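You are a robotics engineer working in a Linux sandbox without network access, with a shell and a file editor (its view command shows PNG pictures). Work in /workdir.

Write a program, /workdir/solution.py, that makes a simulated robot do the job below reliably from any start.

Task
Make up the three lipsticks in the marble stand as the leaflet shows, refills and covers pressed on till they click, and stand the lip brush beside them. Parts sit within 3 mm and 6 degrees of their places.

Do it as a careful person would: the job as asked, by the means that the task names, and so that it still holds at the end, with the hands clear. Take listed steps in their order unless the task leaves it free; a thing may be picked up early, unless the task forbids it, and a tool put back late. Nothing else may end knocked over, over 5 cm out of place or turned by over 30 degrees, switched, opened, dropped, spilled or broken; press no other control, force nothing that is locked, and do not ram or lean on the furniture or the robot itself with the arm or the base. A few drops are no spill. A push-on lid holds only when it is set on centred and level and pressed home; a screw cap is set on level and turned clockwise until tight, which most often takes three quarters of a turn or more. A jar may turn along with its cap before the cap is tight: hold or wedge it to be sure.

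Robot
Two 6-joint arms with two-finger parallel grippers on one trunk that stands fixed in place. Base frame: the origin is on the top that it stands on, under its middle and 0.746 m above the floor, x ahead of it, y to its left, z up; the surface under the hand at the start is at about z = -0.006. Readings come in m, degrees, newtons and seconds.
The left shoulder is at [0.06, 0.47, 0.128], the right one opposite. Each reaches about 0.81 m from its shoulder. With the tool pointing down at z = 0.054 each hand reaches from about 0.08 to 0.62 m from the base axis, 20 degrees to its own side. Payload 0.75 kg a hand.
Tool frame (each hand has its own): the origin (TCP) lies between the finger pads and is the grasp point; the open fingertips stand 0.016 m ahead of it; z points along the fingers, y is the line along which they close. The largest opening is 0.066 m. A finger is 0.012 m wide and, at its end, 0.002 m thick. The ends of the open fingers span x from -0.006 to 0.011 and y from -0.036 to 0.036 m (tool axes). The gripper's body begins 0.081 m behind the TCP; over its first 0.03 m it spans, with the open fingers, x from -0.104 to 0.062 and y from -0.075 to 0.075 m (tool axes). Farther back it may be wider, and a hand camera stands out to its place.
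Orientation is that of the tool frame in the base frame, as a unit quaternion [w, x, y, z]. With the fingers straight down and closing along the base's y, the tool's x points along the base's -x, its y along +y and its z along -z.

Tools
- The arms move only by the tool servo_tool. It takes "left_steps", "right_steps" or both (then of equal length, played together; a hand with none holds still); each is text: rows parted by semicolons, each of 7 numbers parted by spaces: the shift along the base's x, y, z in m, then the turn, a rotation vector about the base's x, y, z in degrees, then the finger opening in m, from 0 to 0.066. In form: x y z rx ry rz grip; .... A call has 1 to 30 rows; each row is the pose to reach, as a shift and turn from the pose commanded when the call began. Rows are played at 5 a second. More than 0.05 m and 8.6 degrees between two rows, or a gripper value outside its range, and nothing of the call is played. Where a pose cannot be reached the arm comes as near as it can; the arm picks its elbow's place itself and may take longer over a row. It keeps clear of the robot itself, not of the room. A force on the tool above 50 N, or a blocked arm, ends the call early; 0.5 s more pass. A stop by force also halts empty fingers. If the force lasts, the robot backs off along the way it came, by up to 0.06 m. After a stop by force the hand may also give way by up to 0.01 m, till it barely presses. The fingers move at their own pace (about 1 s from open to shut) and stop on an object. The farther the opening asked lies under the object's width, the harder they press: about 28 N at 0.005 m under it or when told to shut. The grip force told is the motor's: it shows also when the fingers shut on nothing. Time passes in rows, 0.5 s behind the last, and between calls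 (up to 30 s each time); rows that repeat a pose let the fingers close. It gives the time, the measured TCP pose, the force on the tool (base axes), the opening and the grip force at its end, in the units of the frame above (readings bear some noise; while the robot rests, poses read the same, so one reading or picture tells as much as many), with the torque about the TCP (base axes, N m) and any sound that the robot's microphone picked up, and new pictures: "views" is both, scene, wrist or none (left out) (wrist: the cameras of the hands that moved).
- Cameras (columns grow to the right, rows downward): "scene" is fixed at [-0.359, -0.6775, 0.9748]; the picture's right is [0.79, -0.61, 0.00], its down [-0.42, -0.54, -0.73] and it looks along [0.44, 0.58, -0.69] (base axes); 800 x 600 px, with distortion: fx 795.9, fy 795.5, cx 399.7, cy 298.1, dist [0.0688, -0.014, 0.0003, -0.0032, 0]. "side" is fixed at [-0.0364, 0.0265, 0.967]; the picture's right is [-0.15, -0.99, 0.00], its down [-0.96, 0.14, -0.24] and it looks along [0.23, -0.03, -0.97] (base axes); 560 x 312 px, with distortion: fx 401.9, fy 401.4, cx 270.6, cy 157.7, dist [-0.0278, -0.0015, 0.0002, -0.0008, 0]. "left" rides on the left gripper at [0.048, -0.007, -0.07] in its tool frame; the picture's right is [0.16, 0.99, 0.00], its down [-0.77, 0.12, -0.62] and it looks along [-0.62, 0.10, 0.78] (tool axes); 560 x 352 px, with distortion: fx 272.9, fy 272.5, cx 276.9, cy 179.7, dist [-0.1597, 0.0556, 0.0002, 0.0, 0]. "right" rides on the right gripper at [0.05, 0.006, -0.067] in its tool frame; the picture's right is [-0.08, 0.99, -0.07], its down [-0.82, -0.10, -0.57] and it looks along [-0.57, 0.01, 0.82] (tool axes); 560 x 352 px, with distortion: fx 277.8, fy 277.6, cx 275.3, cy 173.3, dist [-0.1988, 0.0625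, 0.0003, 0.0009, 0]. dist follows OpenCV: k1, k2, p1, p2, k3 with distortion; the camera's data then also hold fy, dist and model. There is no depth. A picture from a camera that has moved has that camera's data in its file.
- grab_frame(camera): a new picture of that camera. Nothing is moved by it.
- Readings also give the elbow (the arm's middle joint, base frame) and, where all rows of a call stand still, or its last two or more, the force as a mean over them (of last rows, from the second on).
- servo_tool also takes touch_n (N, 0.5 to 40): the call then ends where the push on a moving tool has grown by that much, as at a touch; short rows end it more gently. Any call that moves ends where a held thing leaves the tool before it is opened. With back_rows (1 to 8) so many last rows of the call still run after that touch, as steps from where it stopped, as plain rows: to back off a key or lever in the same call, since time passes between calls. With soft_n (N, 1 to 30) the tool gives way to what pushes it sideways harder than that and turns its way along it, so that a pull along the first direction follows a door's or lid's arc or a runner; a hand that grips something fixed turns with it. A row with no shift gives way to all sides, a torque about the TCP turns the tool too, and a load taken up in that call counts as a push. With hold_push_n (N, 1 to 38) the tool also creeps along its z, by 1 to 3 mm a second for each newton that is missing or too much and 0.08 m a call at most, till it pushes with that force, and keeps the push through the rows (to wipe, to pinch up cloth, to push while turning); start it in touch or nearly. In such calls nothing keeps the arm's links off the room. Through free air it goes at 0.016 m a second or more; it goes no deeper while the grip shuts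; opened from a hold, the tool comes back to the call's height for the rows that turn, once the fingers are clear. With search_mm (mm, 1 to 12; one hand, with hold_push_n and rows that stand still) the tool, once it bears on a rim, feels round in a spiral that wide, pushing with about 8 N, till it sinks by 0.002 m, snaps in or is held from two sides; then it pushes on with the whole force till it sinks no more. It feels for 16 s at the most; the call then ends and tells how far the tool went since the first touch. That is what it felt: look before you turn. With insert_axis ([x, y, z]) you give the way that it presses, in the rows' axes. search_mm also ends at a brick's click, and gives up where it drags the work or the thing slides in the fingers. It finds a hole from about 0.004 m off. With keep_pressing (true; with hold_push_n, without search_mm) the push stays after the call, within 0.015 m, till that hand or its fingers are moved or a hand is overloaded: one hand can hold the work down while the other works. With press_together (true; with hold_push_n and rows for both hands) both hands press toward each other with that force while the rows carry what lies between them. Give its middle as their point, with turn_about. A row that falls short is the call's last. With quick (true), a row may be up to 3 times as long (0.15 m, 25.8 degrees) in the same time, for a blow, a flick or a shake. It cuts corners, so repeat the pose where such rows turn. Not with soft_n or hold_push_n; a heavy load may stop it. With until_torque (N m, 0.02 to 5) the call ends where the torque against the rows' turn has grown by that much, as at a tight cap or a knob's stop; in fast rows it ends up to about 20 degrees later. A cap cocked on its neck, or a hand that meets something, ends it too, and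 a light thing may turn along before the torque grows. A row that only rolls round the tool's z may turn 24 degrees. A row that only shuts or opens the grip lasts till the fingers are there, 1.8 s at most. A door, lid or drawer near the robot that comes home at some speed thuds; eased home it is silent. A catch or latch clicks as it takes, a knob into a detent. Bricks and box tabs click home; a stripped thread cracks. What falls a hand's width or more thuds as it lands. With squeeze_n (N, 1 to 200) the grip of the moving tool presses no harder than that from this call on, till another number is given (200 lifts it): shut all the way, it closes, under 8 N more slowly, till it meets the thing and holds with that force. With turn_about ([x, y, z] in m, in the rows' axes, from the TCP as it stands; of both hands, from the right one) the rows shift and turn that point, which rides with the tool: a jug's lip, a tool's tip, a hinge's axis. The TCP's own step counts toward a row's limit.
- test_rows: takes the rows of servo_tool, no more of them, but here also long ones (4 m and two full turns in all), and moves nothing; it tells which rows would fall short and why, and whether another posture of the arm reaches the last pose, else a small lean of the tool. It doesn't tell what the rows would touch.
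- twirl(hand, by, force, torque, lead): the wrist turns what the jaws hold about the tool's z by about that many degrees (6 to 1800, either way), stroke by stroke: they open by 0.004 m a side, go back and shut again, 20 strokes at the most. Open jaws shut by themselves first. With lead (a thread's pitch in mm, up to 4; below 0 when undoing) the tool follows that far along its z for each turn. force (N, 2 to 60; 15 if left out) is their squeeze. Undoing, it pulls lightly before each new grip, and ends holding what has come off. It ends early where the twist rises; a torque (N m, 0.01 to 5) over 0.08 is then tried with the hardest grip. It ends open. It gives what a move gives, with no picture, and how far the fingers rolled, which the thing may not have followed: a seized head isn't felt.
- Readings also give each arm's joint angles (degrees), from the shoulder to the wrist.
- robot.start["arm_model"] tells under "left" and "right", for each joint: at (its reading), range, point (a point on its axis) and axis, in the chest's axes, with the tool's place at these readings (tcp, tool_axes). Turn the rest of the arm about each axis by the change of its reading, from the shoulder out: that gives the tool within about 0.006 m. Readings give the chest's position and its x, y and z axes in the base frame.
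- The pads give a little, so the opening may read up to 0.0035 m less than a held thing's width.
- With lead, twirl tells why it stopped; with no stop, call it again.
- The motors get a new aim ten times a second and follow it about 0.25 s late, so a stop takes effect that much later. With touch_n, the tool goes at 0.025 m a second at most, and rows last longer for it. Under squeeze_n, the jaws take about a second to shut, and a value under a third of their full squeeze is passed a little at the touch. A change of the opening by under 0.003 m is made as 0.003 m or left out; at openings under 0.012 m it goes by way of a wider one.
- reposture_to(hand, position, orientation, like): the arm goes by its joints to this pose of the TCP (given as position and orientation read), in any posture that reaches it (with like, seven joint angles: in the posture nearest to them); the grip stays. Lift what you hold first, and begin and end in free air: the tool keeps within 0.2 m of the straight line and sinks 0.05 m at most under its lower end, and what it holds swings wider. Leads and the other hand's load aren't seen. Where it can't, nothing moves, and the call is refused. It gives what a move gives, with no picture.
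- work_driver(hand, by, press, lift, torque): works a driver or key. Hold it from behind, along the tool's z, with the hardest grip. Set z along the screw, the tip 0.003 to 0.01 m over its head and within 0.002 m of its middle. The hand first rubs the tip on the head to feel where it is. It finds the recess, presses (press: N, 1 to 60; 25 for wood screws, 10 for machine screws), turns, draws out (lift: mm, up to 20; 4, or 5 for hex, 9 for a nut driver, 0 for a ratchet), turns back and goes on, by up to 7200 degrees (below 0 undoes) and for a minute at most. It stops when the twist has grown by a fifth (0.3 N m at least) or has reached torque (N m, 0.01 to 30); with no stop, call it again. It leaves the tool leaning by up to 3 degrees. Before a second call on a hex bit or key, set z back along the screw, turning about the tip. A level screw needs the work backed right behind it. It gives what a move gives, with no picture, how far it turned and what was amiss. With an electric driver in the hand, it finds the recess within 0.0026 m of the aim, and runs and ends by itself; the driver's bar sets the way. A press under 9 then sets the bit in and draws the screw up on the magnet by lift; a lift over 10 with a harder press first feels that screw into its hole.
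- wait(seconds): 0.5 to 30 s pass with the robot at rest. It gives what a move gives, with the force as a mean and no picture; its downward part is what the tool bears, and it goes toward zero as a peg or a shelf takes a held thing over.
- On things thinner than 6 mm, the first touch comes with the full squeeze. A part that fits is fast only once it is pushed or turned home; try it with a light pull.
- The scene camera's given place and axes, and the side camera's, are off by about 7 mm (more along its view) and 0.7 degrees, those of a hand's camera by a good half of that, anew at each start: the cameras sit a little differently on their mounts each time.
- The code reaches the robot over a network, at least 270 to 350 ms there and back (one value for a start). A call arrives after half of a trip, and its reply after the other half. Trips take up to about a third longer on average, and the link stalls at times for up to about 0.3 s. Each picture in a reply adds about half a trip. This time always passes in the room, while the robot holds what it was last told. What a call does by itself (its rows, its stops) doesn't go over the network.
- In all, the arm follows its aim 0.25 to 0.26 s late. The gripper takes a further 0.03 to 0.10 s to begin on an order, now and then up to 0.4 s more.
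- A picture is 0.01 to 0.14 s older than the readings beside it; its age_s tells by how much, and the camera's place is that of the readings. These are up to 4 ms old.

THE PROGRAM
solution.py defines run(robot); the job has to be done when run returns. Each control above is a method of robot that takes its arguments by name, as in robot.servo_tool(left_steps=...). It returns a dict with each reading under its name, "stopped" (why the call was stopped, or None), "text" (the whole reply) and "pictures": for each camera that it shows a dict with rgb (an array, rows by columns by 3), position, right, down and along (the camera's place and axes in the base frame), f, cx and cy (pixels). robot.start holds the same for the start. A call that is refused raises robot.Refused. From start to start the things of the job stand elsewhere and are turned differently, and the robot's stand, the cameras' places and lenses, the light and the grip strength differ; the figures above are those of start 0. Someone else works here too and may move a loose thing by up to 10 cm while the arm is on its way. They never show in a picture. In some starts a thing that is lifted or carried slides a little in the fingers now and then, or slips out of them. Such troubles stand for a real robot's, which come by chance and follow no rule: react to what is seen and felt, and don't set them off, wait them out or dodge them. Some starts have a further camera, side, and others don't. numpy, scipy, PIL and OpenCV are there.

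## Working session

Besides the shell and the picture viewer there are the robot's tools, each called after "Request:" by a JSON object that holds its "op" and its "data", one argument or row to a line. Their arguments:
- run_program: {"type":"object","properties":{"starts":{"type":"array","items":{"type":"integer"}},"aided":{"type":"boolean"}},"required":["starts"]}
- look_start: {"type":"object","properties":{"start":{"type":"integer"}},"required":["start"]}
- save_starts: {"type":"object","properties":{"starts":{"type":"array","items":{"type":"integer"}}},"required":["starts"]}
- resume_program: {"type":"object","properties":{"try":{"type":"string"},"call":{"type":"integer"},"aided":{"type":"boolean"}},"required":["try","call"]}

Start 0 reads:
t: 0.0
left_position: [0.3417, 0.0837, 0.2129]
left_orientation: [-0.005, 0.004, 1.0, 0.008]
left_force: [-0.7, -0.3, 0.8]
left_moment: [-0.01, 0.02, -0.03]
left_finger_gap: 0.066
left_gripper_force: 0.1
left_joint angles: [53.9, 25.9, 0.0, 56.3, 0.0, 98.9, 53.5]
left_elbow: [0.1692, 0.321, 0.3719]
right_position: [0.3332, -0.251, 0.2512]
right_orientation: [-0.007, -0.001, 1.0, -0.004]
right_force: [0.9, 0.7, 0.7]
right_moment: [0.0, 0.03, 0.01]
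right_finger_gap: 0.066
right_gripper_force: 0.0
right_joint angles: [38.6, -1.0, 0.0, 86.8, 0.1, 95.1, 38.5]
right_elbow: [0.1019, -0.436, 0.4288]
chest position: [-0.0, -0.0002, 0.1279]
chest axes: [[1.0, -0.0004, 0.0], [0.0004, 1.0, 0.0], [0.0, 0.0, 1.0]]
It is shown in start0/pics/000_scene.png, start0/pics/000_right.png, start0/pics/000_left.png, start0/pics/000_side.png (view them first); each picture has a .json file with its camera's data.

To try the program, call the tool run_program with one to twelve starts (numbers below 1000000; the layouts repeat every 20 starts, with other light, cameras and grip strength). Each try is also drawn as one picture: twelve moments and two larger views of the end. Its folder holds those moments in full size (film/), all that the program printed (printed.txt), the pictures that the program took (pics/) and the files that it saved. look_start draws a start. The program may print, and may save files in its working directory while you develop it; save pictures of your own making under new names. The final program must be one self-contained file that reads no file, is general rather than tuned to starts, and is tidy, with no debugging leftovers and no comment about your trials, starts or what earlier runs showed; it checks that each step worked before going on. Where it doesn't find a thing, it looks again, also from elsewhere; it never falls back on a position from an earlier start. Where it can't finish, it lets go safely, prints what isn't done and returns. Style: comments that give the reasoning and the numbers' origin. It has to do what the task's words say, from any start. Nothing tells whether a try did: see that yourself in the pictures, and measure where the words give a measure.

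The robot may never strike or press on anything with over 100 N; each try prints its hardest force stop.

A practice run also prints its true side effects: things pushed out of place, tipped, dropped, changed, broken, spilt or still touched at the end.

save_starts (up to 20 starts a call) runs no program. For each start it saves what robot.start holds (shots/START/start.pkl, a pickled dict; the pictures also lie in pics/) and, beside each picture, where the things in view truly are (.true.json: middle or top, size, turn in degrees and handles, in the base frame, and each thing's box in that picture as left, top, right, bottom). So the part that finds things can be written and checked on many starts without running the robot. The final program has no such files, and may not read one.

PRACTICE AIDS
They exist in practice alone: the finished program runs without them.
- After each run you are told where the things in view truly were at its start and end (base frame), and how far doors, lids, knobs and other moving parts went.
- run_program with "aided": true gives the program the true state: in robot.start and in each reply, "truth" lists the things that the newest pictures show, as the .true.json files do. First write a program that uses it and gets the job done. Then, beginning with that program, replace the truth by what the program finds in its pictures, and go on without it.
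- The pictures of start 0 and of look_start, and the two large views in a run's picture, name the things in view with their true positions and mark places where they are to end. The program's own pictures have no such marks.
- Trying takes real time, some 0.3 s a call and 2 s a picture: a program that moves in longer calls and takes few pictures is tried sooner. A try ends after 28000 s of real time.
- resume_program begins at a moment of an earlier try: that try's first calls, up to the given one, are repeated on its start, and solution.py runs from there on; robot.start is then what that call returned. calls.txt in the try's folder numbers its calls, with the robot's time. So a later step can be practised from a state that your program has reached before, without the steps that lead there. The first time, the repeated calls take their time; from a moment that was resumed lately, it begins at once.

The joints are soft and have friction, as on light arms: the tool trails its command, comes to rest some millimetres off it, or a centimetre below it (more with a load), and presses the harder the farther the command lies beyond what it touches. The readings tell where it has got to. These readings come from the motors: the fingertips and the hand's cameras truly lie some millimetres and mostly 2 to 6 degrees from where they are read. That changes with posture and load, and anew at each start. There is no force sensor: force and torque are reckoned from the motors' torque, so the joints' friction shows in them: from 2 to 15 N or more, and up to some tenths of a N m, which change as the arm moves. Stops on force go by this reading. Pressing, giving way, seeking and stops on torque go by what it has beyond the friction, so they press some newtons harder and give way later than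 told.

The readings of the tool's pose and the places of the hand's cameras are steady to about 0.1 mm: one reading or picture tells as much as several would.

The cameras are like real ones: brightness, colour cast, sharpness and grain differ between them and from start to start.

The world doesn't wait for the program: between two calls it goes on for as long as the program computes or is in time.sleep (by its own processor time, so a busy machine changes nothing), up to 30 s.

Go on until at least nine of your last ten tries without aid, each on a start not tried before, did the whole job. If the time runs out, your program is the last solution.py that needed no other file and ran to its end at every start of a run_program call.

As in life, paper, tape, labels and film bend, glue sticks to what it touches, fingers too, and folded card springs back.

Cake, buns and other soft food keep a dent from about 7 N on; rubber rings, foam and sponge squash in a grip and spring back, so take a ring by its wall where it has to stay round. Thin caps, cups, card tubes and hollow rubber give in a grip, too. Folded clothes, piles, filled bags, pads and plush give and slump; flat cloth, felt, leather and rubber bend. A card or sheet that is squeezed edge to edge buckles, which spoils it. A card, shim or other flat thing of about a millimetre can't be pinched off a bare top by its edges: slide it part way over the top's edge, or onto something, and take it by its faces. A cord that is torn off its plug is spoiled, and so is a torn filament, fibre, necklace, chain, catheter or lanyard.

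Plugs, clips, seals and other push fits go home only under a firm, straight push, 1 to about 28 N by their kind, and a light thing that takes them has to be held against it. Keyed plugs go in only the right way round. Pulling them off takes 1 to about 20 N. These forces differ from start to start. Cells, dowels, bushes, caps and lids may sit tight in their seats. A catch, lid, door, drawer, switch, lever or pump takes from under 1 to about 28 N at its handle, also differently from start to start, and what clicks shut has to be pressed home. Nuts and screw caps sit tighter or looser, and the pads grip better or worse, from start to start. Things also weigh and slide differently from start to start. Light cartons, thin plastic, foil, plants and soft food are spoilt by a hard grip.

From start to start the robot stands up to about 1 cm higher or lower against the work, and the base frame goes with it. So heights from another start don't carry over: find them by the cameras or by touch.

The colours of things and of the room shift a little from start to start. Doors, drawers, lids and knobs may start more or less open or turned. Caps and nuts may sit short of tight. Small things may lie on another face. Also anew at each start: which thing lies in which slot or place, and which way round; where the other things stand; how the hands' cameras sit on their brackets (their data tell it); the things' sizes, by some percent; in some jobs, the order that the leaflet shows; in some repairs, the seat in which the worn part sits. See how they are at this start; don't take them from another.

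```bash
cd /workdir; ls -laR . | head -50; cat start0/pics/*.json; nproc; free -g; python3 -c "import cv2, scipy, numpy; print(cv2.__version__, scipy.__version__, numpy.__version__)"; pip list 2>/dev/null
```

```text
.:
total 16
drwxr-xr-x  4 agent agent 4096 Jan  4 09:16 .
drwxr-xr-x 22 root  root  4096 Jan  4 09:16 ..
drwxr-xr-x  2 agent agent 4096 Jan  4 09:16 pics
drwxr-xr-x  3 agent agent 4096 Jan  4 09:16 start0

./pics:
total 8
drwxr-xr-x 2 agent agent 4096 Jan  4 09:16 .
drwxr-xr-x 4 agent agent 4096 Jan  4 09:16 ..

./start0:
total 12
drwxr-xr-x 3 agent agent 4096 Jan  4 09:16 .
drwxr-xr-x 4 agent agent 4096 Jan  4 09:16 ..
drwxr-xr-x 2 agent agent 4096 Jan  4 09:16 pics

./start0/pics:
total 1376
drwxr-xr-x 2 agent agent   4096 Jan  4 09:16 .
drwxr-xr-x 3 agent agent   4096 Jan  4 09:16 ..
-rw-r--r-- 1 agent agent    270 Jan  1  1970 000_left.json
-rw-r--r-- 1 agent agent 249914 Jan  1  1970 000_left.png
-rw-r--r-- 1 agent agent    275 Jan  1  1970 000_right.json
-rw-r--r-- 1 agent agent 199105 Jan  1  1970 000_right.png
-rw-r--r-- 1 agent agent    277 Jan  1  1970 000_scene.json
-rw-r--r-- 1 agent agent 686104 Jan  1  1970 000_scene.png
-rw-r--r-- 1 agent agent    278 Jan  1  1970 000_side.json
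-rw-r--r-- 1 agent agent 240553 Jan  1  1970 000_side.png
{"position": [0.2938, 0.0759, 0.2838], "right": [-0.148, 0.9888, 0.0172], "down": [0.779, 0.1059, 0.618], "along": [0.6094, 0.1049, -0.7859], "f": 272.9, "cx": 276.9, "cy": 179.7, "fy": 272.5, "dist": [-0.1597, 0.0556, 0.0002, 0.0, 0], "model": "radial", "age_s": 0.025}{"position": [0.2835, -0.2456, 0.3191], "right": [0.078, 0.9953, 0.058], "down": [0.8232, -0.0971, 0.5595], "along": [0.5625, 0.0041, -0.8268], "f": 277.8, "cx": 275.3, "cy": 173.3, "fy": 277.6, "dist": [-0.1988, 0.0625, 0.0003, 0.0009, 0], "model": "radial", "age_s": 0.035}{"position": [-0.359, -0.6775, 0.9748], "right": [0.7921, -0.6104, 0.0], "down": [-0.4193, -0.5441, -0.7267], "along": [0.4436, 0.5756, -0.6869], "f": 795.9, "cx": 399.7, "cy": 298.1, "fy": 795.5, "dist": [0.0688, -0.014, 0.0003, -0.0032, 0], "model": "radial", "age_s": 0.026}{"position": [-0.0364, 0.0265, 0.967], "right": [-0.1458, -0.9893, 0.0], "down": [-0.9614, 0.1416, -0.236], "along": [0.2335, -0.0344, -0.9718], "f": 401.9, "cx": 270.6, "cy": 157.7, "fy": 401.4, "dist": [-0.0278, -0.0015, 0.0002, -0.0008, 0], "model": "radial", "age_s": 0.021}2
               total        used        free      shared  buff/cache   available
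Mem:               3           0           3           0           0           3
Swap:              0           0           0
4.12.0 1.16.1 2.3.5
```

View /workdir/start0/pics/000_scene.png

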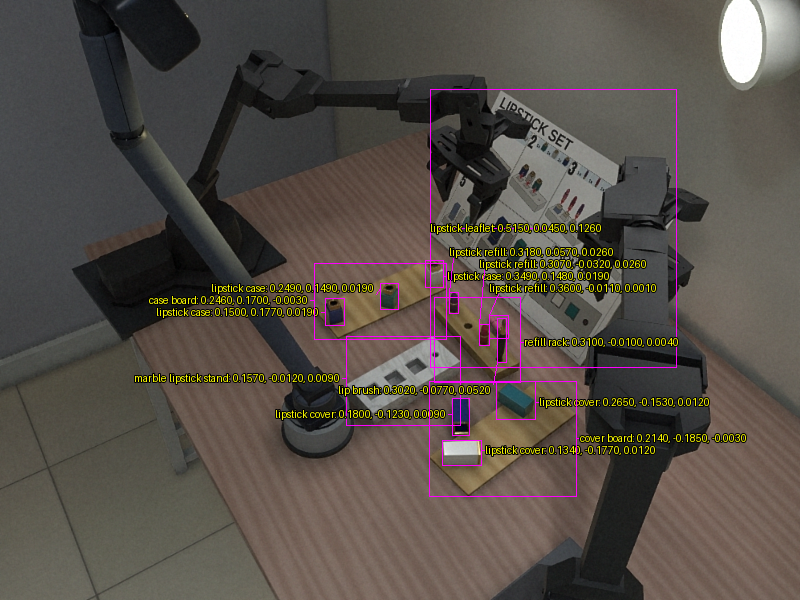

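View /workdir/start0/pics/000_right.png

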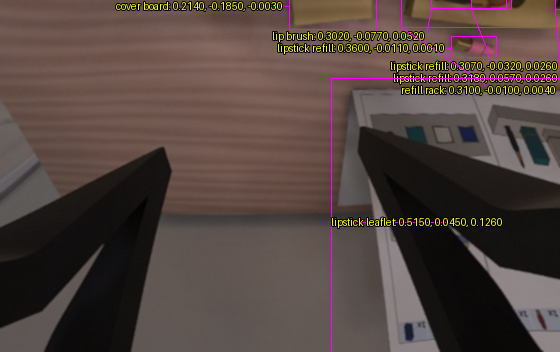

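View /workdir/start0/pics/000_left.png

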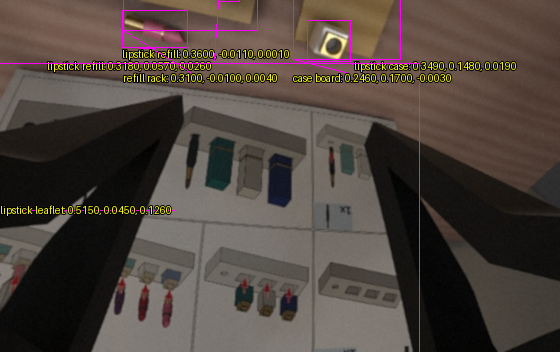

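View /workdir/start0/pics/000_side.png

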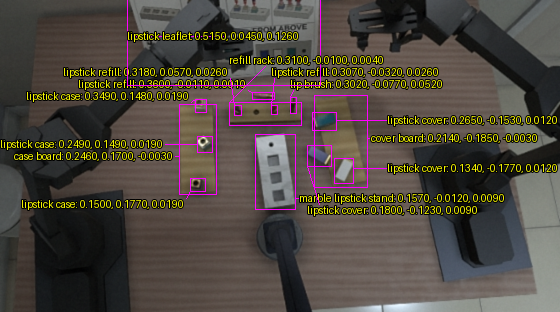

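Request:
{"op": "save_starts", "data": {
  "starts": [0,1,2,3,4,5,6,7,8,9,10,11,12,13,14,15,16,17,18,19]
}}

```text
shots/0: start.pkl, pics/000_scene.true.json, pics/000_right.true.json, pics/000_left.true.json, pics/000_side.true.json
shots/1: start.pkl, pics/000_scene.true.json, pics/000_right.true.json, pics/000_left.true.json, pics/000_side.true.json
shots/2: start.pkl, pics/000_scene.true.json, pics/000_right.true.json, pics/000_left.true.json, pics/000_side.true.json
shots/3: start.pkl, pics/000_scene.true.json, pics/000_right.true.json, pics/000_left.true.json, pics/000_side.true.json
shots/4: start.pkl, pics/000_scene.true.json, pics/000_right.true.json, pics/000_left.true.json, pics/000_side.true.json
shots/5: start.pkl, pics/000_scene.true.json, pics/000_right.true.json, pics/000_left.true.json, pics/000_side.true.json
shots/6: start.pkl, pics/000_scene.true.json, pics/000_right.true.json, pics/000_left.true.json, pics/000_side.true.json
shots/7: start.pkl, pics/000_scene.true.json, pics/000_right.true.json, pics/000_left.true.json, pics/000_side.true.json
shots/8: start.pkl, pics/000_scene.true.json, pics/000_right.true.json, pics/000_left.true.json, pics/000_side.true.json
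shots/9: start.pkl, pics/000_scene.true.json, pics/000_right.true.json, pics/000_left.true.json, pics/000_side.true.json
shots/10: start.pkl, pics/000_scene.true.json, pics/000_right.true.json, pics/000_left.true.json, pics/000_side.true.json
shots/11: start.pkl, pics/000_scene.true.json, pics/000_right.true.json, pics/000_left.true.json, pics/000_side.true.json
shots/12: start.pkl, pics/000_scene.true.json, pics/000_right.true.json, pics/000_left.true.json, pics/000_side.true.json
shots/13: start.pkl, pics/000_scene.true.json, pics/000_right.true.json, pics/000_left.true.json, pics/000_side.true.json
shots/14: start.pkl, pics/000_scene.true.json, pics/000_right.true.json, pics/000_left.true.json, pics/000_side.true.json
shots/15: start.pkl, pics/000_scene.true.json, pics/000_right.true.json, pics/000_left.true.json, pics/000_side.true.json
shots/16: start.pkl, pics/000_scene.true.json, pics/000_right.true.json, pics/000_left.true.json, pics/000_side.true.json
shots/17: start.pkl, pics/000_scene.true.json, pics/000_right.true.json, pics/000_left.true.json, pics/000_side.true.json
shots/18: start.pkl, pics/000_scene.true.json, pics/000_right.true.json, pics/000_left.true.json, pics/000_side.true.json
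shots/19: start.pkl, pics/000_scene.true.json, pics/000_right.true.json, pics/000_left.true.json, pics/000_side.true.json
```

```bash
cd /workdir; ls -R shots/0 pics | head -40; cat shots/0/pics/000_scene.true.json; python3 -c "
import pickle
d=pickle.load(open('shots/0/start.pkl','rb'))
for k,v in d.items():
    if k=='pictures':
        for c,p in v.items():
            print(c,{a:(b if a!='rgb' else b.shape) for a,b in p.items()})
    else: print(k,':',v)
"
```

```text
pics:

shots/0:
pics
start.pkl

shots/0/pics:
000_left.json
000_left.png
000_left.true.json
000_right.json
000_right.png
000_right.true.json
000_scene.json
000_scene.png
000_scene.true.json
000_side.json
000_side.png
000_side.true.json
{"time_s": 0.0, "things": [{"name": "marble lipstick stand", "centre": [0.157, -0.012, 0.009], "size": [0.173, 0.071, 0.031], "yaw": 0.0, "tilt": 0, "foot_top_z": [-0.006, 0.024], "box": [346, 336, 460, 425]}, {"name": "lipstick case", "centre": [0.15, 0.177, 0.019], "size": [0.024, 0.024, 0.04], "yaw": 163.0, "tilt": 0, "foot_top_z": [-0.001, 0.039], "box": [325, 298, 344, 325]}, {"name": "lipstick case", "centre": [0.349, 0.148, 0.019], "size": [0.024, 0.024, 0.04], "yaw": 79.0, "tilt": 0, "foot_top_z": [-0.001, 0.039], "box": [425, 260, 443, 287]}, {"name": "lipstick case", "centre": [0.249, 0.149, 0.019], "size": [0.024, 0.024, 0.04], "yaw": 122.0, "tilt": 0, "foot_top_z": [-0.001, 0.039], "box": [380, 283, 398, 309]}, {"name": "lip brush", "centre": [0.302, -0.077, 0.052], "size": [0.013, 0.013, 0.109], "yaw": -180.0, "tilt": 0, "foot_top_z": [-0.002, 0.107], "box": [497, 318, 506, 362]}, {"name": "lipstick refill", "centre": [0.36, -0.011, 0.001], "size": [0.015, 0.015, 0.056], "yaw": -104.0, "tilt": 90, "foot_top_z": [-0.006, 0.009], "box": [489, 315, 508, 338]},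 {"name": "lipstick cover", "centre": [0.18, -0.123, 0.009], "size": [0.024, 0.024, 0.053], "yaw": 92.0, "tilt": 95, "foot_top_z": [-0.006, 0.025], "box": [452, 398, 469, 435]}, {"name": "lipstick refill", "centre": [0.307, -0.032, 0.026], "size": [0.015, 0.015, 0.056], "yaw": 13.0, "tilt": 0, "foot_top_z": [-0.002, 0.054], "box": [479, 324, 489, 345]}, {"name": "lipstick cover", "centre": [0.134, -0.177, 0.012], "size": [0.024, 0.024, 0.053], "yaw": 124.0, "tilt": 90, "foot_top_z": [-0.001, 0.024], "box": [442, 440, 481, 465]}, {"name": "lipstick refill", "centre": [0.318, 0.057, 0.026], "size": [0.015, 0.015, 0.056], "yaw": 50.0, "tilt": 0, "foot_top_z": [-0.002, 0.054], "box": [449, 292, 458, 313]}, {"name": "lipstick cover", "centre": [0.265, -0.153, 0.012], "size": [0.024, 0.024, 0.053], "yaw": 96.0, "tilt": 90, "foot_top_z": [-0.001, 0.024], "box": [496, 381, 535, 419]}, {"name": "lipstick leaflet", "centre": [0.515, 0.045, 0.126], "size": [0.42, 0.193, 0.265], "yaw": -93.0, "tilt": 0, "foot_top_z": [-0.006, 0.259], "box": [430, 89, 676, 367]}, {"name": "refill rack", "centre": [0.31, -0.01, 0.004], "size": [0.18, 0.049, 0.02], "yaw": -97.0, "tilt": 0, "foot_top_z": [-0.006, 0.014], "box": [434, 297, 520, 382]}, {"name": "case board", "centre": [0.246, 0.17, -0.003], "size": [0.085, 0.227, 0.006], "yaw": -94.0, "tilt": 0, "foot_top_z": [-0.006, -0.001], "box": [314, 263, 446, 339]}, {"name": "cover board", "centre": [0.214, -0.185, -0.003], "size": [0.085, 0.227, 0.006], "yaw": -88.0, "tilt": 0, "foot_top_z": [-0.006, -0.001], "box": [429, 381, 576, 496]}]}stopped : None
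text : t: 0.0
left_position: [0.3417, 0.0837, 0.2129]
left_orientation: [-0.005, 0.004, 1.0, 0.008]
left_force: [-0.7, -0.3, 0.8]
left_moment: [-0.01, 0.02, -0.03]
left_finger_gap: 0.066
left_gripper_force: 0.1
left_joint angles: [53.9, 25.9, 0.0, 56.3, 0.0, 98.9, 53.5]
left_elbow: [0.1692, 0.321, 0.3719]
right_position: [0.3332, -0.251, 0.2512]
right_orientation: [-0.007, -0.001, 1.0, -0.004]
right_force: [0.9, 0.7, 0.7]
right_moment: [0.0, 0.03, 0.01]
right_finger_gap: 0.066
right_gripper_force: 0.0
right_joint angles: [38.6, -1.0, 0.0, 86.8, 0.1, 95.1, 38.5]
right_elbow: [0.1019, -0.436, 0.4288]
chest position: [-0.0, -0.0002, 0.1279]
chest axes: [[1.0, -0.0004, 0.0], [0.0004, 1.0, 0.0], [0.0, 0.0, 1.0]]
t : 0.0
left_position : [0.3417, 0.0837, 0.2129]
left_orientation : [-0.005, 0.004, 1.0, 0.008]
left_force : [-0.7, -0.3, 0.8]
left_moment : [-0.01, 0.02, -0.03]
left_finger_gap : 0.066
left_gripper_force : 0.1
left_joint angles : [53.9, 25.9, 0.0, 56.3, 0.0, 98.9, 53.5]
left_elbow : [0.1692, 0.321, 0.3719]
right_position : [0.3332, -0.251, 0.2512]
right_orientation : [-0.007, -0.001, 1.0, -0.004]
right_force : [0.9, 0.7, 0.7]
right_moment : [0.0, 0.03, 0.01]
right_finger_gap : 0.066
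right_gripper_force : 0.0
right_joint angles : [38.6, -1.0, 0.0, 86.8, 0.1, 95.1, 38.5]
right_elbow : [0.1019, -0.436, 0.4288]
chest position : [-0.0, -0.0002, 0.1279]
chest axes : [[1.0, -0.0004, 0.0], [0.0004, 1.0, 0.0], [0.0, 0.0, 1.0]]
scene {'position': array([-0.359 , -0.6775,  0.9748]), 'right': array([ 0.7921, -0.6104,  0.    ]), 'down': array([-0.4193, -0.5441, -0.7267]), 'along': array([ 0.4436,  0.5756, -0.6869]), 'f': 795.9, 'cx': 399.7, 'cy': 298.1, 'fy': 795.5, 'dist': array([ 0.0688, -0.014 ,  0.0003, -0.0032,  0.    ]), 'model': 'radial', 'age_s': 0.026, 'rgb': (600, 800, 3)}
right {'position': array([ 0.2835, -0.2456,  0.3191]), 'right': array([0.078 , 0.9953, 0.058 ]), 'down': array([ 0.8232, -0.0971,  0.5595]), 'along': array([ 0.5625,  0.0041, -0.8268]), 'f': 277.8, 'cx': 275.3, 'cy': 173.3, 'fy': 277.6, 'dist': array([-0.1988,  0.0625,  0.0003,  0.0009,  0.    ]), 'model': 'radial', 'age_s': 0.035, 'rgb': (352, 560, 3)}
left {'position': array([0.2938, 0.0759, 0.2838]), 'right': array([-0.148 ,  0.9888,  0.0172]), 'down': array([0.779 , 0.1059, 0.618 ]), 'along': array([ 0.6094,  0.1049, -0.7859]), 'f': 272.9, 'cx': 276.9, 'cy': 179.7, 'fy': 272.5, 'dist': array([-0.1597,  0.0556,  0.0002,  0.    ,  0.    ]), 'model': 'radial', 'age_s': 0.025, 'rgb': (352, 560, 3)}
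side {'position': array([-0.0364,  0.0265,  0.967 ]), 'right': array([-0.1458, -0.9893,  0.    ]), 'down': array([-0.9614,  0.1416, -0.236 ]), 'along': array([ 0.2335, -0.0344, -0.9718]), 'f': 401.9, 'cx': 270.6, 'cy': 157.7, 'fy': 401.4, 'dist': array([-0.0278, -0.0015,  0.0002, -0.0008,  0.    ]), 'model': 'radial', 'age_s': 0.021, 'rgb': (312, 560, 3)}
arm_model : {'left': {'at': [53.9, 25.89, 0.0, 56.3, 0.0, 98.91, 53.47], 'range': [[-175.0, 175.0], [-104.0, 70.0], [0.0, 0.0], [2.0, 178.0], [-175.0, 175.0], [-105.0, 126.0], [-175.0, 175.0]], 'point': [[0.06, 0.47, -0.048], [0.06, 0.47, 0.0], [0.06, 0.47, 0.0], [0.1687, 0.3209, 0.2439], [0.2855, 0.1607, 0.2711], [0.3438, 0.0807, 0.2847], [0.3427, 0.0823, 0.18]], 'axis': [[0.0, 0.0, -1.0], [0.808, 0.5891, 0.0], [0.0, 0.0, 0.0], [0.808, 0.5891, 0.0], [-0.5837, 0.8005, -0.1359], [0.808, 0.5891, 0.0], [0.0114, -0.0155, 0.9998]], 'slides': [False, False, False, False, False, False, False], 'tcp': [0.3417, 0.0838, 0.085], 'tool_axes': [[-0.9999, 0.0066, 0.0107], [0.0068, 0.9999, 0.0154], [-0.0106, 0.0155, -0.9998]]}, 'right': {'at': [38.63, -1.01, 0.0, 86.84, 0.15, 95.08, 38.46], 'range': [[-175.0, 175.0], [-104.0, 70.0], [0.0, 0.0], [2.0, 178.0], [-175.0, 175.0], [-105.0, 126.0], [-175.0, 175.0]], 'point': [[0.06, -0.47, -0.048], [0.06, -0.47, 0.0], [0.06, -0.47, 0.0], [0.1024, -0.4361, 0.301], [0.2582, -0.3116, 0.3156], [0.3361, -0.2493, 0.3228], [0.3346, -0.2501, 0.2181]], 'axis': [[0.0, 0.0, 1.0], [-0.6243, 0.7812, 0.0], [0.0, 0.0, 0.0], [-0.6243, 0.7812, 0.0], [0.7791, 0.6227, 0.0727], [-0.6245, 0.781, 0.0026], [-0.0141, -0.008, -0.9999]], 'slides': [False, False, False, False, False, False, False], 'tcp': [0.3334, -0.2509, 0.1231], 'tool_axes': [[-0.9999, -0.0023, 0.0133], [-0.0024, 1.0, -0.0079], [-0.0133, -0.008, -0.9999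]]}}
```

```bash
cd /workdir; python3 -c "
import json,pickle
for s in range(20):
    d=pickle.load(open(f'shots/{s}/start.pkl','rb'))
    print('==',s, list(d['pictures']), d['left_position'], d['right_position'], d['pictures']['scene']['position'], d['pictures'].get('side',{}).get('position'))
    T={}
    for c in d['pictures']:
        for t in json.load(open(f'shots/{s}/pics/000_{c}.true.json'))['things']:
            T[(t['name'],tuple(t['centre']))]=t
    for k in sorted(T):
        t=T[k]; print('  %-22s'%t['name'],t['centre'],t['size'],t['yaw'],t['tilt'],t['foot_top_z'], {a:b for a,b in t.items() if a not in ('name','centre','size','yaw','tilt','foot_top_z','box')} or '')
" > truth.txt; head -170 truth.txt
```

```text
== 0 ['scene', 'right', 'left', 'side'] [0.3417, 0.0837, 0.2129] [0.3332, -0.251, 0.2512] [-0.359  -0.6775  0.9748] [-0.0364  0.0265  0.967 ]
  case board             [0.246, 0.17, -0.003] [0.085, 0.227, 0.006] -94.0 0 [-0.006, -0.001] 
  cover board            [0.214, -0.185, -0.003] [0.085, 0.227, 0.006] -88.0 0 [-0.006, -0.001] 
  lip brush              [0.302, -0.077, 0.052] [0.013, 0.013, 0.109] -180.0 0 [-0.002, 0.107] 
  lipstick case          [0.15, 0.177, 0.019] [0.024, 0.024, 0.04] 163.0 0 [-0.001, 0.039] 
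  lipstick case          [0.249, 0.149, 0.019] [0.024, 0.024, 0.04] 122.0 0 [-0.001, 0.039] 
  lipstick case          [0.349, 0.148, 0.019] [0.024, 0.024, 0.04] 79.0 0 [-0.001, 0.039] 
  lipstick cover         [0.134, -0.177, 0.012] [0.024, 0.024, 0.053] 124.0 90 [-0.001, 0.024] 
  lipstick cover         [0.18, -0.123, 0.009] [0.024, 0.024, 0.053] 92.0 95 [-0.006, 0.025] 
  lipstick cover         [0.265, -0.153, 0.012] [0.024, 0.024, 0.053] 96.0 90 [-0.001, 0.024] 
  lipstick leaflet       [0.515, 0.045, 0.126] [0.42, 0.193, 0.265] -93.0 0 [-0.006, 0.259] 
  lipstick refill        [0.307, -0.032, 0.026] [0.015, 0.015, 0.056] 13.0 0 [-0.002, 0.054] 
  lipstick refill        [0.318, 0.057, 0.026] [0.015, 0.015, 0.056] 50.0 0 [-0.002, 0.054] 
  lipstick refill        [0.36, -0.011, 0.001] [0.015, 0.015, 0.056] -104.0 90 [-0.006, 0.009] 
  marble lipstick stand  [0.157, -0.012, 0.009] [0.173, 0.071, 0.031] 0.0 0 [-0.006, 0.024] 
  refill rack            [0.31, -0.01, 0.004] [0.18, 0.049, 0.02] -97.0 0 [-0.006, 0.014] 
== 1 ['scene', 'right', 'left', 'side'] [0.3447, 0.0716, 0.2144] [0.3066, -0.1747, 0.2714] [-0.197   0.5286  0.6258] [-0.1812  0.1015  1.2428]
  case board             [0.245, 0.191, -0.003] [0.085, 0.195, 0.006] -91.0 0 [-0.006, 0.0] 
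  cover board            [0.227, -0.158, -0.003] [0.085, 0.195, 0.006] -85.0 0 [-0.006, 0.0] 
  lip brush              [0.331, -0.052, 0.056] [0.013, 0.013, 0.115] 57.0 0 [-0.001, 0.114] 
  lipstick case          [0.169, 0.131, 0.015] [0.026, 0.026, 0.042] -89.0 0 [-0.006, 0.036] 
  lipstick case          [0.304, 0.221, 0.021] [0.026, 0.026, 0.042] 35.0 0 [0.0, 0.042] 
  lipstick case          [0.377, 0.161, 0.015] [0.026, 0.026, 0.042] -166.0 0 [-0.006, 0.036] 
  lipstick cover         [0.168, -0.176, 0.013] [0.026, 0.026, 0.056] 47.0 90 [0.0, 0.026] 
  lipstick cover         [0.231, -0.151, 0.013] [0.026, 0.026, 0.056] -102.0 90 [0.0, 0.026] 
  lipstick cover         [0.301, -0.181, 0.013] [0.026, 0.026, 0.056] -5.0 90 [0.0, 0.026] 
  lipstick leaflet       [0.529, 0.004, 0.127] [0.42, 0.193, 0.265] -94.0 0 [-0.006, 0.26] 
  lipstick refill        [0.307, 0.056, 0.002] [0.016, 0.016, 0.059] 91.0 90 [-0.006, 0.01] 
  lipstick refill        [0.382, -0.05, 0.002] [0.016, 0.016, 0.059] 70.0 90 [-0.006, 0.01] 
  lipstick refill        [0.388, 0.048, 0.002] [0.016, 0.016, 0.059] -104.0 90 [-0.006, 0.01] 
  marble lipstick stand  [0.17, 0.019, 0.01] [0.183, 0.075, 0.032] 39.0 0 [-0.006, 0.027] 
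  refill rack            [0.339, 0.018, 0.005] [0.189, 0.052, 0.021] -97.0 0 [-0.006, 0.016] 
== 2 ['scene', 'right', 'left', 'side'] [0.3484, 0.0517, 0.214] [0.3384, -0.2884, 0.2516] [-0.3811  0.6359  1.4521] [-0.0046 -0.2705  0.9402]
  case board             [0.325, 0.146, -0.003] [0.082, 0.22, 0.006] -96.0 0 [-0.006, 0.0] 
  cover board            [0.302, -0.22, -0.003] [0.082, 0.22, 0.006] -96.0 180 [-0.006, 0.0] 
  lip brush              [0.418, -0.134, 0.053] [0.013, 0.013, 0.11] 35.0 0 [-0.002, 0.108] 
  lipstick case          [0.306, 0.09, 0.014] [0.025, 0.025, 0.04] -115.0 0 [-0.006, 0.034] 
  lipstick case          [0.359, 0.084, 0.017] [0.025, 0.025, 0.04] -154.0 20 [-0.006, 0.04] 
  lipstick case          [0.432, 0.127, 0.02] [0.025, 0.025, 0.04] -130.0 0 [0.0, 0.04] 
  lipstick cover         [0.191, -0.186, 0.012] [0.025, 0.025, 0.053] 174.0 102 [-0.006, 0.03] 
  lipstick cover         [0.254, -0.214, 0.013] [0.025, 0.025, 0.053] 93.0 90 [0.0, 0.025] 
  lipstick cover         [0.396, -0.214, 0.013] [0.025, 0.025, 0.053] -14.0 90 [0.0, 0.025] 
  lipstick leaflet       [0.593, -0.014, 0.127] [0.42, 0.193, 0.265] -94.0 0 [-0.006, 0.259] 
  lipstick refill        [0.37, -0.034, 0.002] [0.015, 0.015, 0.056] 84.0 90 [-0.006, 0.009] 
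  lipstick refill        [0.434, -0.045, 0.026] [0.015, 0.015, 0.056] -77.0 0 [-0.002, 0.054] 
  lipstick refill        [0.442, 0.0, 0.026] [0.015, 0.015, 0.056] -132.0 0 [-0.002, 0.054] 
  marble lipstick stand  [0.253, -0.047, 0.009] [0.175, 0.072, 0.031] 137.0 0 [-0.006, 0.025] 
  refill rack            [0.43, -0.067, 0.004] [0.181, 0.049, 0.021] -100.0 0 [-0.006, 0.015] 
== 3 ['scene', 'right', 'left', 'side'] [0.3493, 0.0449, 0.2139] [0.4303, -0.3804, 0.2471] [-0.1925  0.4166  0.7622] [-0.1195 -0.1231  1.3347]
  case board             [0.289, 0.181, -0.002] [0.081, 0.217, 0.006] -95.0 0 [-0.005, 0.001] 
  cover board            [0.226, -0.208, -0.002] [0.081, 0.217, 0.006] -87.0 0 [-0.005, 0.001] 
  lip brush              [0.37, -0.082, 0.055] [0.013, 0.013, 0.112] 95.0 0 [-0.001, 0.111] 
  lipstick case          [0.319, 0.211, 0.021] [0.025, 0.025, 0.041] 119.0 0 [0.001, 0.042] 
  lipstick case          [0.367, 0.104, 0.007] [0.025, 0.025, 0.041] 77.0 90 [-0.005, 0.02] 
  lipstick case          [0.367, 0.2, 0.021] [0.025, 0.025, 0.041] 120.0 0 [0.001, 0.042] 
  lipstick cover         [0.173, -0.136, 0.007] [0.025, 0.025, 0.055] -3.0 90 [-0.005, 0.02] 
  lipstick cover         [0.18, -0.22, 0.013] [0.025, 0.025, 0.055] 175.0 90 [0.001, 0.026] 
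  lipstick cover         [0.32, -0.198, 0.013] [0.025, 0.025, 0.055] -3.0 90 [0.001, 0.026] 
  lipstick leaflet       [0.55, -0.049, 0.127] [0.42, 0.193, 0.265] -93.0 0 [-0.005, 0.26] 
  lipstick refill        [0.313, -0.003, 0.002] [0.016, 0.016, 0.058] 69.0 90 [-0.005, 0.01] 
  lipstick refill        [0.38, -0.037, 0.027] [0.016, 0.016, 0.058] 107.0 0 [-0.001, 0.056] 
  lipstick refill        [0.4, 0.054, 0.027] [0.016, 0.016, 0.058] 176.0 0 [-0.001, 0.056] 
  marble lipstick stand  [0.182, -0.014, 0.01] [0.178, 0.073, 0.031] 91.0 0 [-0.005, 0.026] 
  refill rack            [0.385, -0.014, 0.005] [0.185, 0.05, 0.021] -102.0 0 [-0.005, 0.016] 
== 4 ['scene', 'right', 'left', 'side'] [0.323, 0.1407, 0.2152] [0.3245, -0.1373, 0.2475] [-0.2473  0.4119  0.7184] [-0.0134 -0.1577  0.8995]
  case board             [0.207, 0.228, -0.001] [0.086, 0.211, 0.006] -84.0 0 [-0.004, 0.002] 
  cover board            [0.23, -0.137, -0.001] [0.086, 0.211, 0.006] -129.0 0 [-0.004, 0.002] 
  lip brush              [0.317, 0.003, 0.051] [0.012, 0.012, 0.103] 8.0 0 [0.0, 0.103] 
  lipstick case          [0.116, 0.246, 0.021] [0.023, 0.023, 0.038] -11.0 0 [0.002, 0.039] 
  lipstick case          [0.184, 0.247, 0.021] [0.023, 0.023, 0.038] -60.0 0 [0.002, 0.039] 
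  lipstick case          [0.205, 0.164, 0.015] [0.023, 0.023, 0.038] 151.0 0 [-0.004, 0.033] 
  lipstick cover         [0.161, -0.091, 0.013] [0.023, 0.023, 0.05] -114.0 90 [0.002, 0.025] 
  lipstick cover         [0.252, -0.143, 0.013] [0.023, 0.023, 0.05] -108.0 90 [0.002, 0.025] 
  lipstick cover         [0.283, -0.077, 0.007] [0.023, 0.023, 0.05] -92.0 90 [-0.004, 0.019] 
  lipstick leaflet       [0.492, 0.049, 0.129] [0.42, 0.193, 0.265] -88.0 0 [-0.004, 0.261] 
  lipstick refill        [0.264, 0.121, 0.003] [0.014, 0.014, 0.053] -91.0 90 [-0.004, 0.01] 
  lipstick refill        [0.271, 0.049, 0.003] [0.014, 0.014, 0.053] 100.0 90 [-0.004, 0.01] 
  lipstick refill        [0.323, 0.045, 0.026] [0.014, 0.014, 0.053] 88.0 0 [0.0, 0.053] 
  marble lipstick stand  [0.152, 0.039, 0.01] [0.164, 0.067, 0.029] 52.0 0 [-0.004, 0.025] 
  refill rack            [0.326, 0.066, 0.006] [0.169, 0.046, 0.019] -98.0 0 [-0.004, 0.015] 
== 5 ['scene', 'right', 'left', 'side'] [0.3423, 0.0833, 0.2099] [0.3958, -0.3219, 0.2455] [-0.3009  0.4426  0.5771] [ 0.0416 -0.1784  0.9533]
  case board             [0.263, 0.19, -0.005] [0.076, 0.205, 0.006] -85.0 0 [-0.008, -0.002] 
  cover board            [0.277, -0.176, -0.005] [0.076, 0.205, 0.006] -93.0 0 [-0.008, -0.002] 
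  lip brush              [0.349, -0.084, 0.046] [0.012, 0.012, 0.101] -19.0 0 [-0.005, 0.096] 
  lipstick case          [0.178, 0.195, 0.016] [0.023, 0.023, 0.037] 72.0 0 [-0.002, 0.034] 
  lipstick case          [0.188, 0.118, 0.01] [0.023, 0.023, 0.037] 96.0 0 [-0.008, 0.028] 
  lipstick case          [0.35, 0.219, 0.016] [0.023, 0.023, 0.037] 30.0 0 [-0.002, 0.034] 
  lipstick cover         [0.173, -0.174, 0.009] [0.023, 0.023, 0.049] 171.0 90 [-0.002, 0.02] 
  lipstick cover         [0.283, -0.194, 0.009] [0.023, 0.023, 0.049] -114.0 90 [-0.002, 0.02] 
  lipstick cover         [0.379, -0.184, 0.009] [0.023, 0.023, 0.049] 2.0 90 [-0.002, 0.02] 
  lipstick leaflet       [0.547, -0.04, 0.124] [0.42, 0.193, 0.265] -88.0 0 [-0.008, 0.257] 
  lipstick refill        [0.352, -0.042, 0.021] [0.014, 0.014, 0.052] 62.0 0 [-0.005, 0.047] 
  lipstick refill        [0.355, -0.001, 0.021] [0.014, 0.014, 0.052] 33.0 0 [-0.005, 0.047] 
  lipstick refill        [0.358, 0.04, 0.021] [0.014, 0.014, 0.052] 30.0 0 [-0.005, 0.047] 
  marble lipstick stand  [0.226, 0.013, 0.006] [0.161, 0.066, 0.028] -18.0 0 [-0.008, 0.02] 
  refill rack            [0.353, -0.022, 0.001] [0.166, 0.045, 0.019] -94.0 0 [-0.008, 0.01] 
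== 6 ['scene', 'right', 'left', 'side'] [0.2794, 0.0709, 0.27] [0.3659, -0.1993, 0.2166] [-0.5552 -0.5662  0.889 ] [ 0.0714 -0.0434  0.978 ]
  case board             [0.219, 0.208, 0.0] [0.076, 0.224, 0.006] -92.0 0 [-0.003, 0.003] 
  cover board            [0.211, -0.165, 0.0] [0.076, 0.224, 0.006] -113.0 0 [-0.003, 0.003] 
  lip brush              [0.332, -0.033, 0.053] [0.012, 0.012, 0.104] -150.0 0 [0.001, 0.105] 
  lipstick case          [0.228, 0.239, 0.021] [0.023, 0.023, 0.038] -93.0 0 [0.003, 0.04] 
  lipstick case          [0.273, 0.229, 0.021] [0.023, 0.023, 0.038] 87.0 0 [0.003, 0.04] 
  lipstick case          [0.324, 0.184, 0.021] [0.023, 0.023, 0.038] 111.0 0 [0.003, 0.04] 
  lipstick cover         [0.094, -0.123, 0.012] [0.023, 0.023, 0.051] 157.0 97 [-0.003, 0.028] 
  lipstick cover         [0.189, -0.188, 0.014] [0.023, 0.023, 0.051] -61.0 90 [0.003, 0.026] 
  lipstick cover         [0.278, -0.104, 0.008] [0.023, 0.023, 0.051] 142.0 90 [-0.003, 0.02] 
  lipstick leaflet       [0.511, -0.023, 0.129] [0.42, 0.193, 0.265] -94.0 0 [-0.003, 0.262] 
  lipstick refill        [0.273, 0.018, 0.004] [0.015, 0.015, 0.053] -81.0 90 [-0.003, 0.011] 
  lipstick refill        [0.335, 0.01, 0.027] [0.015, 0.015, 0.053] 170.0 0 [0.001, 0.054] 
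  lipstick refill        [0.339, 0.095, 0.027] [0.015, 0.015, 0.053] 130.0 0 [0.001, 0.054] 
  marble lipstick stand  [0.156, 0.039, 0.011] [0.165, 0.068, 0.029] -93.0 0 [-0.003, 0.026] 
  refill rack            [0.336, 0.031, 0.006] [0.171, 0.047, 0.019] -93.0 0 [-0.003, 0.016] 
== 7 ['scene', 'right', 'left', 'side'] [0.3682, 0.1957, 0.2176] [0.2809, -0.0651, 0.2417] [-0.0764 -0.3757  0.7613] [0.0784 0.2419 0.954 ]
  case board             [0.275, 0.278, 0.0] [0.085, 0.196, 0.006] -70.0 0 [-0.003, 0.003] 
  cover board            [0.315, -0.068, 0.0] [0.085, 0.196, 0.006] -82.0 0 [-0.003, 0.003] 
  lip brush              [0.363, 0.046, 0.056] [0.013, 0.013, 0.109] -38.0 0 [0.001, 0.111] 
  lipstick case          [0.161, 0.254, 0.017] [0.025, 0.025, 0.04] 119.0 0 [-0.003, 0.037] 
  lipstick case          [0.2, 0.287, 0.023] [0.025, 0.025, 0.04] -93.0 0 [0.003, 0.043] 
  lipstick case          [0.241, 0.231, 0.023] [0.025, 0.025, 0.04] 142.0 0 [0.003, 0.043] 
  lipstick cover         [0.221, -0.052, 0.015] [0.025, 0.025, 0.053] 118.0 90 [0.003, 0.027] 
  lipstick cover         [0.302, -0.09, 0.015] [0.025, 0.025, 0.053] 39.0 90 [0.003, 0.027] 
  lipstick cover         [0.416, -0.072, 0.015] [0.025, 0.025, 0.053] 8.0 90 [0.003, 0.027] 
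  lipstick leaflet       [0.569, 0.173, 0.13] [0.42, 0.193, 0.265] -84.0 0 [-0.003, 0.262] 
  lipstick refill        [0.372, 0.221, 0.005] [0.015, 0.015, 0.056] -12.0 90 [-0.003, 0.012] 
  lipstick refill        [0.412, 0.138, 0.005] [0.015, 0.015, 0.056] -78.0 90 [-0.003, 0.012] 
  lipstick refill        [0.426, 0.06, 0.005] [0.015, 0.015, 0.056] 99.0 90 [-0.003, 0.012] 
  marble lipstick stand  [0.224, 0.116, 0.012] [0.174, 0.072, 0.031] 32.0 0 [-0.003, 0.028] 
  refill rack            [0.37, 0.113, 0.007] [0.18, 0.049, 0.02] -96.0 0 [-0.003, 0.018] 
== 8 ['scene', 'right', 'left', 'side'] [0.3514, 0.0231, 0.2077] [0.3512, -0.3757, 0.2847] [-0.2198 -0.4999  0.834 ] [-0.1506  0.1177  0.9683]
  case board             [0.236, 0.141, -0.007] [0.074, 0.225, 0.006] -91.0 0 [-0.01, -0.004] 
  cover board            [0.166, -0.198, -0.007] [0.074, 0.225, 0.006] -96.0 0 [-0.01, -0.004] 
  lip brush              [0.258, -0.103, 0.049] [0.013, 0.013, 0.11] 9.0 0 [-0.006, 0.104] 
  lipstick case          [0.221, 0.177, 0.016] [0.025, 0.025, 0.04] 75.0 0 [-0.004, 0.036] 
  lipstick case          [0.288, 0.16, 0.016] [0.025, 0.025, 0.04] 30.0 0 [-0.004, 0.036] 
  lipstick case          [0.325, 0.175, 0.016] [0.025, 0.025, 0.04] 28.0 0 [-0.004, 0.036] 
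  lipstick cover         [0.067, -0.181, 0.008] [0.025, 0.025, 0.053] 160.0 90 [-0.004, 0.02] 
  lipstick cover         [0.155, -0.147, 0.006] [0.025, 0.025, 0.053] 84.0 84 [-0.01, 0.022] 
  lipstick cover         [0.27, -0.216, 0.008] [0.025, 0.025, 0.053] -3.0 90 [-0.004, 0.02] 
  lipstick leaflet       [0.459, -0.062, 0.123] [0.42, 0.193, 0.265] -97.0 0 [-0.01, 0.255] 
  lipstick refill        [0.267, -0.014, 0.022] [0.015, 0.015, 0.056] -40.0 0 [-0.006, 0.05] 
  lipstick refill        [0.272, 0.031, 0.022] [0.015, 0.015, 0.056] 137.0 0 [-0.006, 0.05] 
  lipstick refill        [0.316, -0.097, -0.002] [0.015, 0.015, 0.056] -115.0 90 [-0.01, 0.006] 
  marble lipstick stand  [0.136, -0.014, 0.006] [0.174, 0.072, 0.031] -99.0 0 [-0.01, 0.021] 
  refill rack            [0.265, -0.036, 0.0] [0.18, 0.049, 0.02] -96.0 0 [-0.01, 0.011] 
== 9 ['scene', 'right', 'left', 'side'] [0.3946, 0.4707, 0.2028] [0.3002, -0.379, 0.3428] [-0.2314 -0.3425  0.939 ] [-0.1029  0.3312  1.0479]
  case board             [0.231, 0.154, 0.001] [0.079, 0.203, 0.006] -102.0 0 [-0.002, 0.004] 
  cover board            [0.209, -0.219, 0.001] [0.079, 0.203, 0.006] -110.0 0 [-0.002, 0.004] 
  lip brush              [0.301, -0.133, 0.056] [0.013, 0.013, 0.109] 96.0 0 [0.002, 0.111] 
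  lipstick case          [0.185, 0.098, 0.018] [0.024, 0.024, 0.04] -141.0 0 [-0.002, 0.038] 
  lipstick case          [0.197, 0.193, 0.024] [0.024, 0.024, 0.04] -66.0 0 [0.004, 0.044] 
  lipstick case          [0.321, 0.15, 0.024] [0.024, 0.024, 0.04] 75.0 0 [0.004, 0.044] 
  lipstick cover         [0.121, -0.214, 0.016] [0.024, 0.024, 0.053] -130.0 90 [0.004, 0.028] 
  lipstick cover         [0.178, -0.204, 0.016] [0.024, 0.024, 0.053] 163.0 90 [0.004, 0.028] 
  lipstick cover         [0.28, -0.246, 0.016] [0.024, 0.024, 0.053] -118.0 90 [0.004, 0.028] 
  lipstick leaflet       [0.484, -0.067, 0.131] [0.42, 0.193, 0.265] -92.0 0 [-0.002, 0.263] 
  lipstick refill        [0.312, -0.09, 0.03] [0.015, 0.015, 0.056] -179.0 0 [0.002, 0.058] 
  lipstick refill        [0.322, -0.046, 0.03] [0.015, 0.015, 0.056] 127.0 0 [0.002, 0.058] 
  lipstick refill        [0.333, -0.003, 0.03] [0.015, 0.015, 0.056] 93.0 0 [0.002, 0.058] 
  marble lipstick stand  [0.169, -0.032, 0.013] [0.173, 0.071, 0.03] -53.0 0 [-0.002, 0.028] 
== 10 ['scene', 'right', 'left', 'side'] [0.3689, 0.1939, 0.2161] [0.3241, -0.1389, 0.2525] [-0.2466 -0.4593  0.5581] [0.0945 0.1668 0.9602]
  case board             [0.33, 0.253, -0.001] [0.077, 0.219, 0.006] -102.0 0 [-0.004, 0.002] 
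  cover board            [0.284, -0.111, -0.001] [0.077, 0.219, 0.006] 85.0 180 [-0.004, 0.002] 
  lip brush              [0.388, -0.015, 0.054] [0.013, 0.013, 0.109] 58.0 0 [0.0, 0.108] 
  lipstick case          [0.244, 0.283, 0.022] [0.024, 0.024, 0.04] -8.0 0 [0.002, 0.042] 
  lipstick case          [0.297, 0.177, 0.015] [0.024, 0.024, 0.04] -91.0 0 [-0.004, 0.035] 
  lipstick case          [0.407, 0.225, 0.022] [0.024, 0.024, 0.04] -123.0 0 [0.002, 0.042] 
  lipstick cover         [0.181, -0.096, 0.014] [0.024, 0.024, 0.053] 163.0 90 [0.002, 0.026] 
  lipstick cover         [0.226, -0.136, 0.014] [0.024, 0.024, 0.053] -106.0 90 [0.002, 0.026] 
  lipstick cover         [0.356, -0.074, 0.013] [0.024, 0.024, 0.053] 85.0 102 [-0.004, 0.031] 
  lipstick leaflet       [0.574, 0.012, 0.128] [0.42, 0.193, 0.265] -94.0 0 [-0.004, 0.261] 
```

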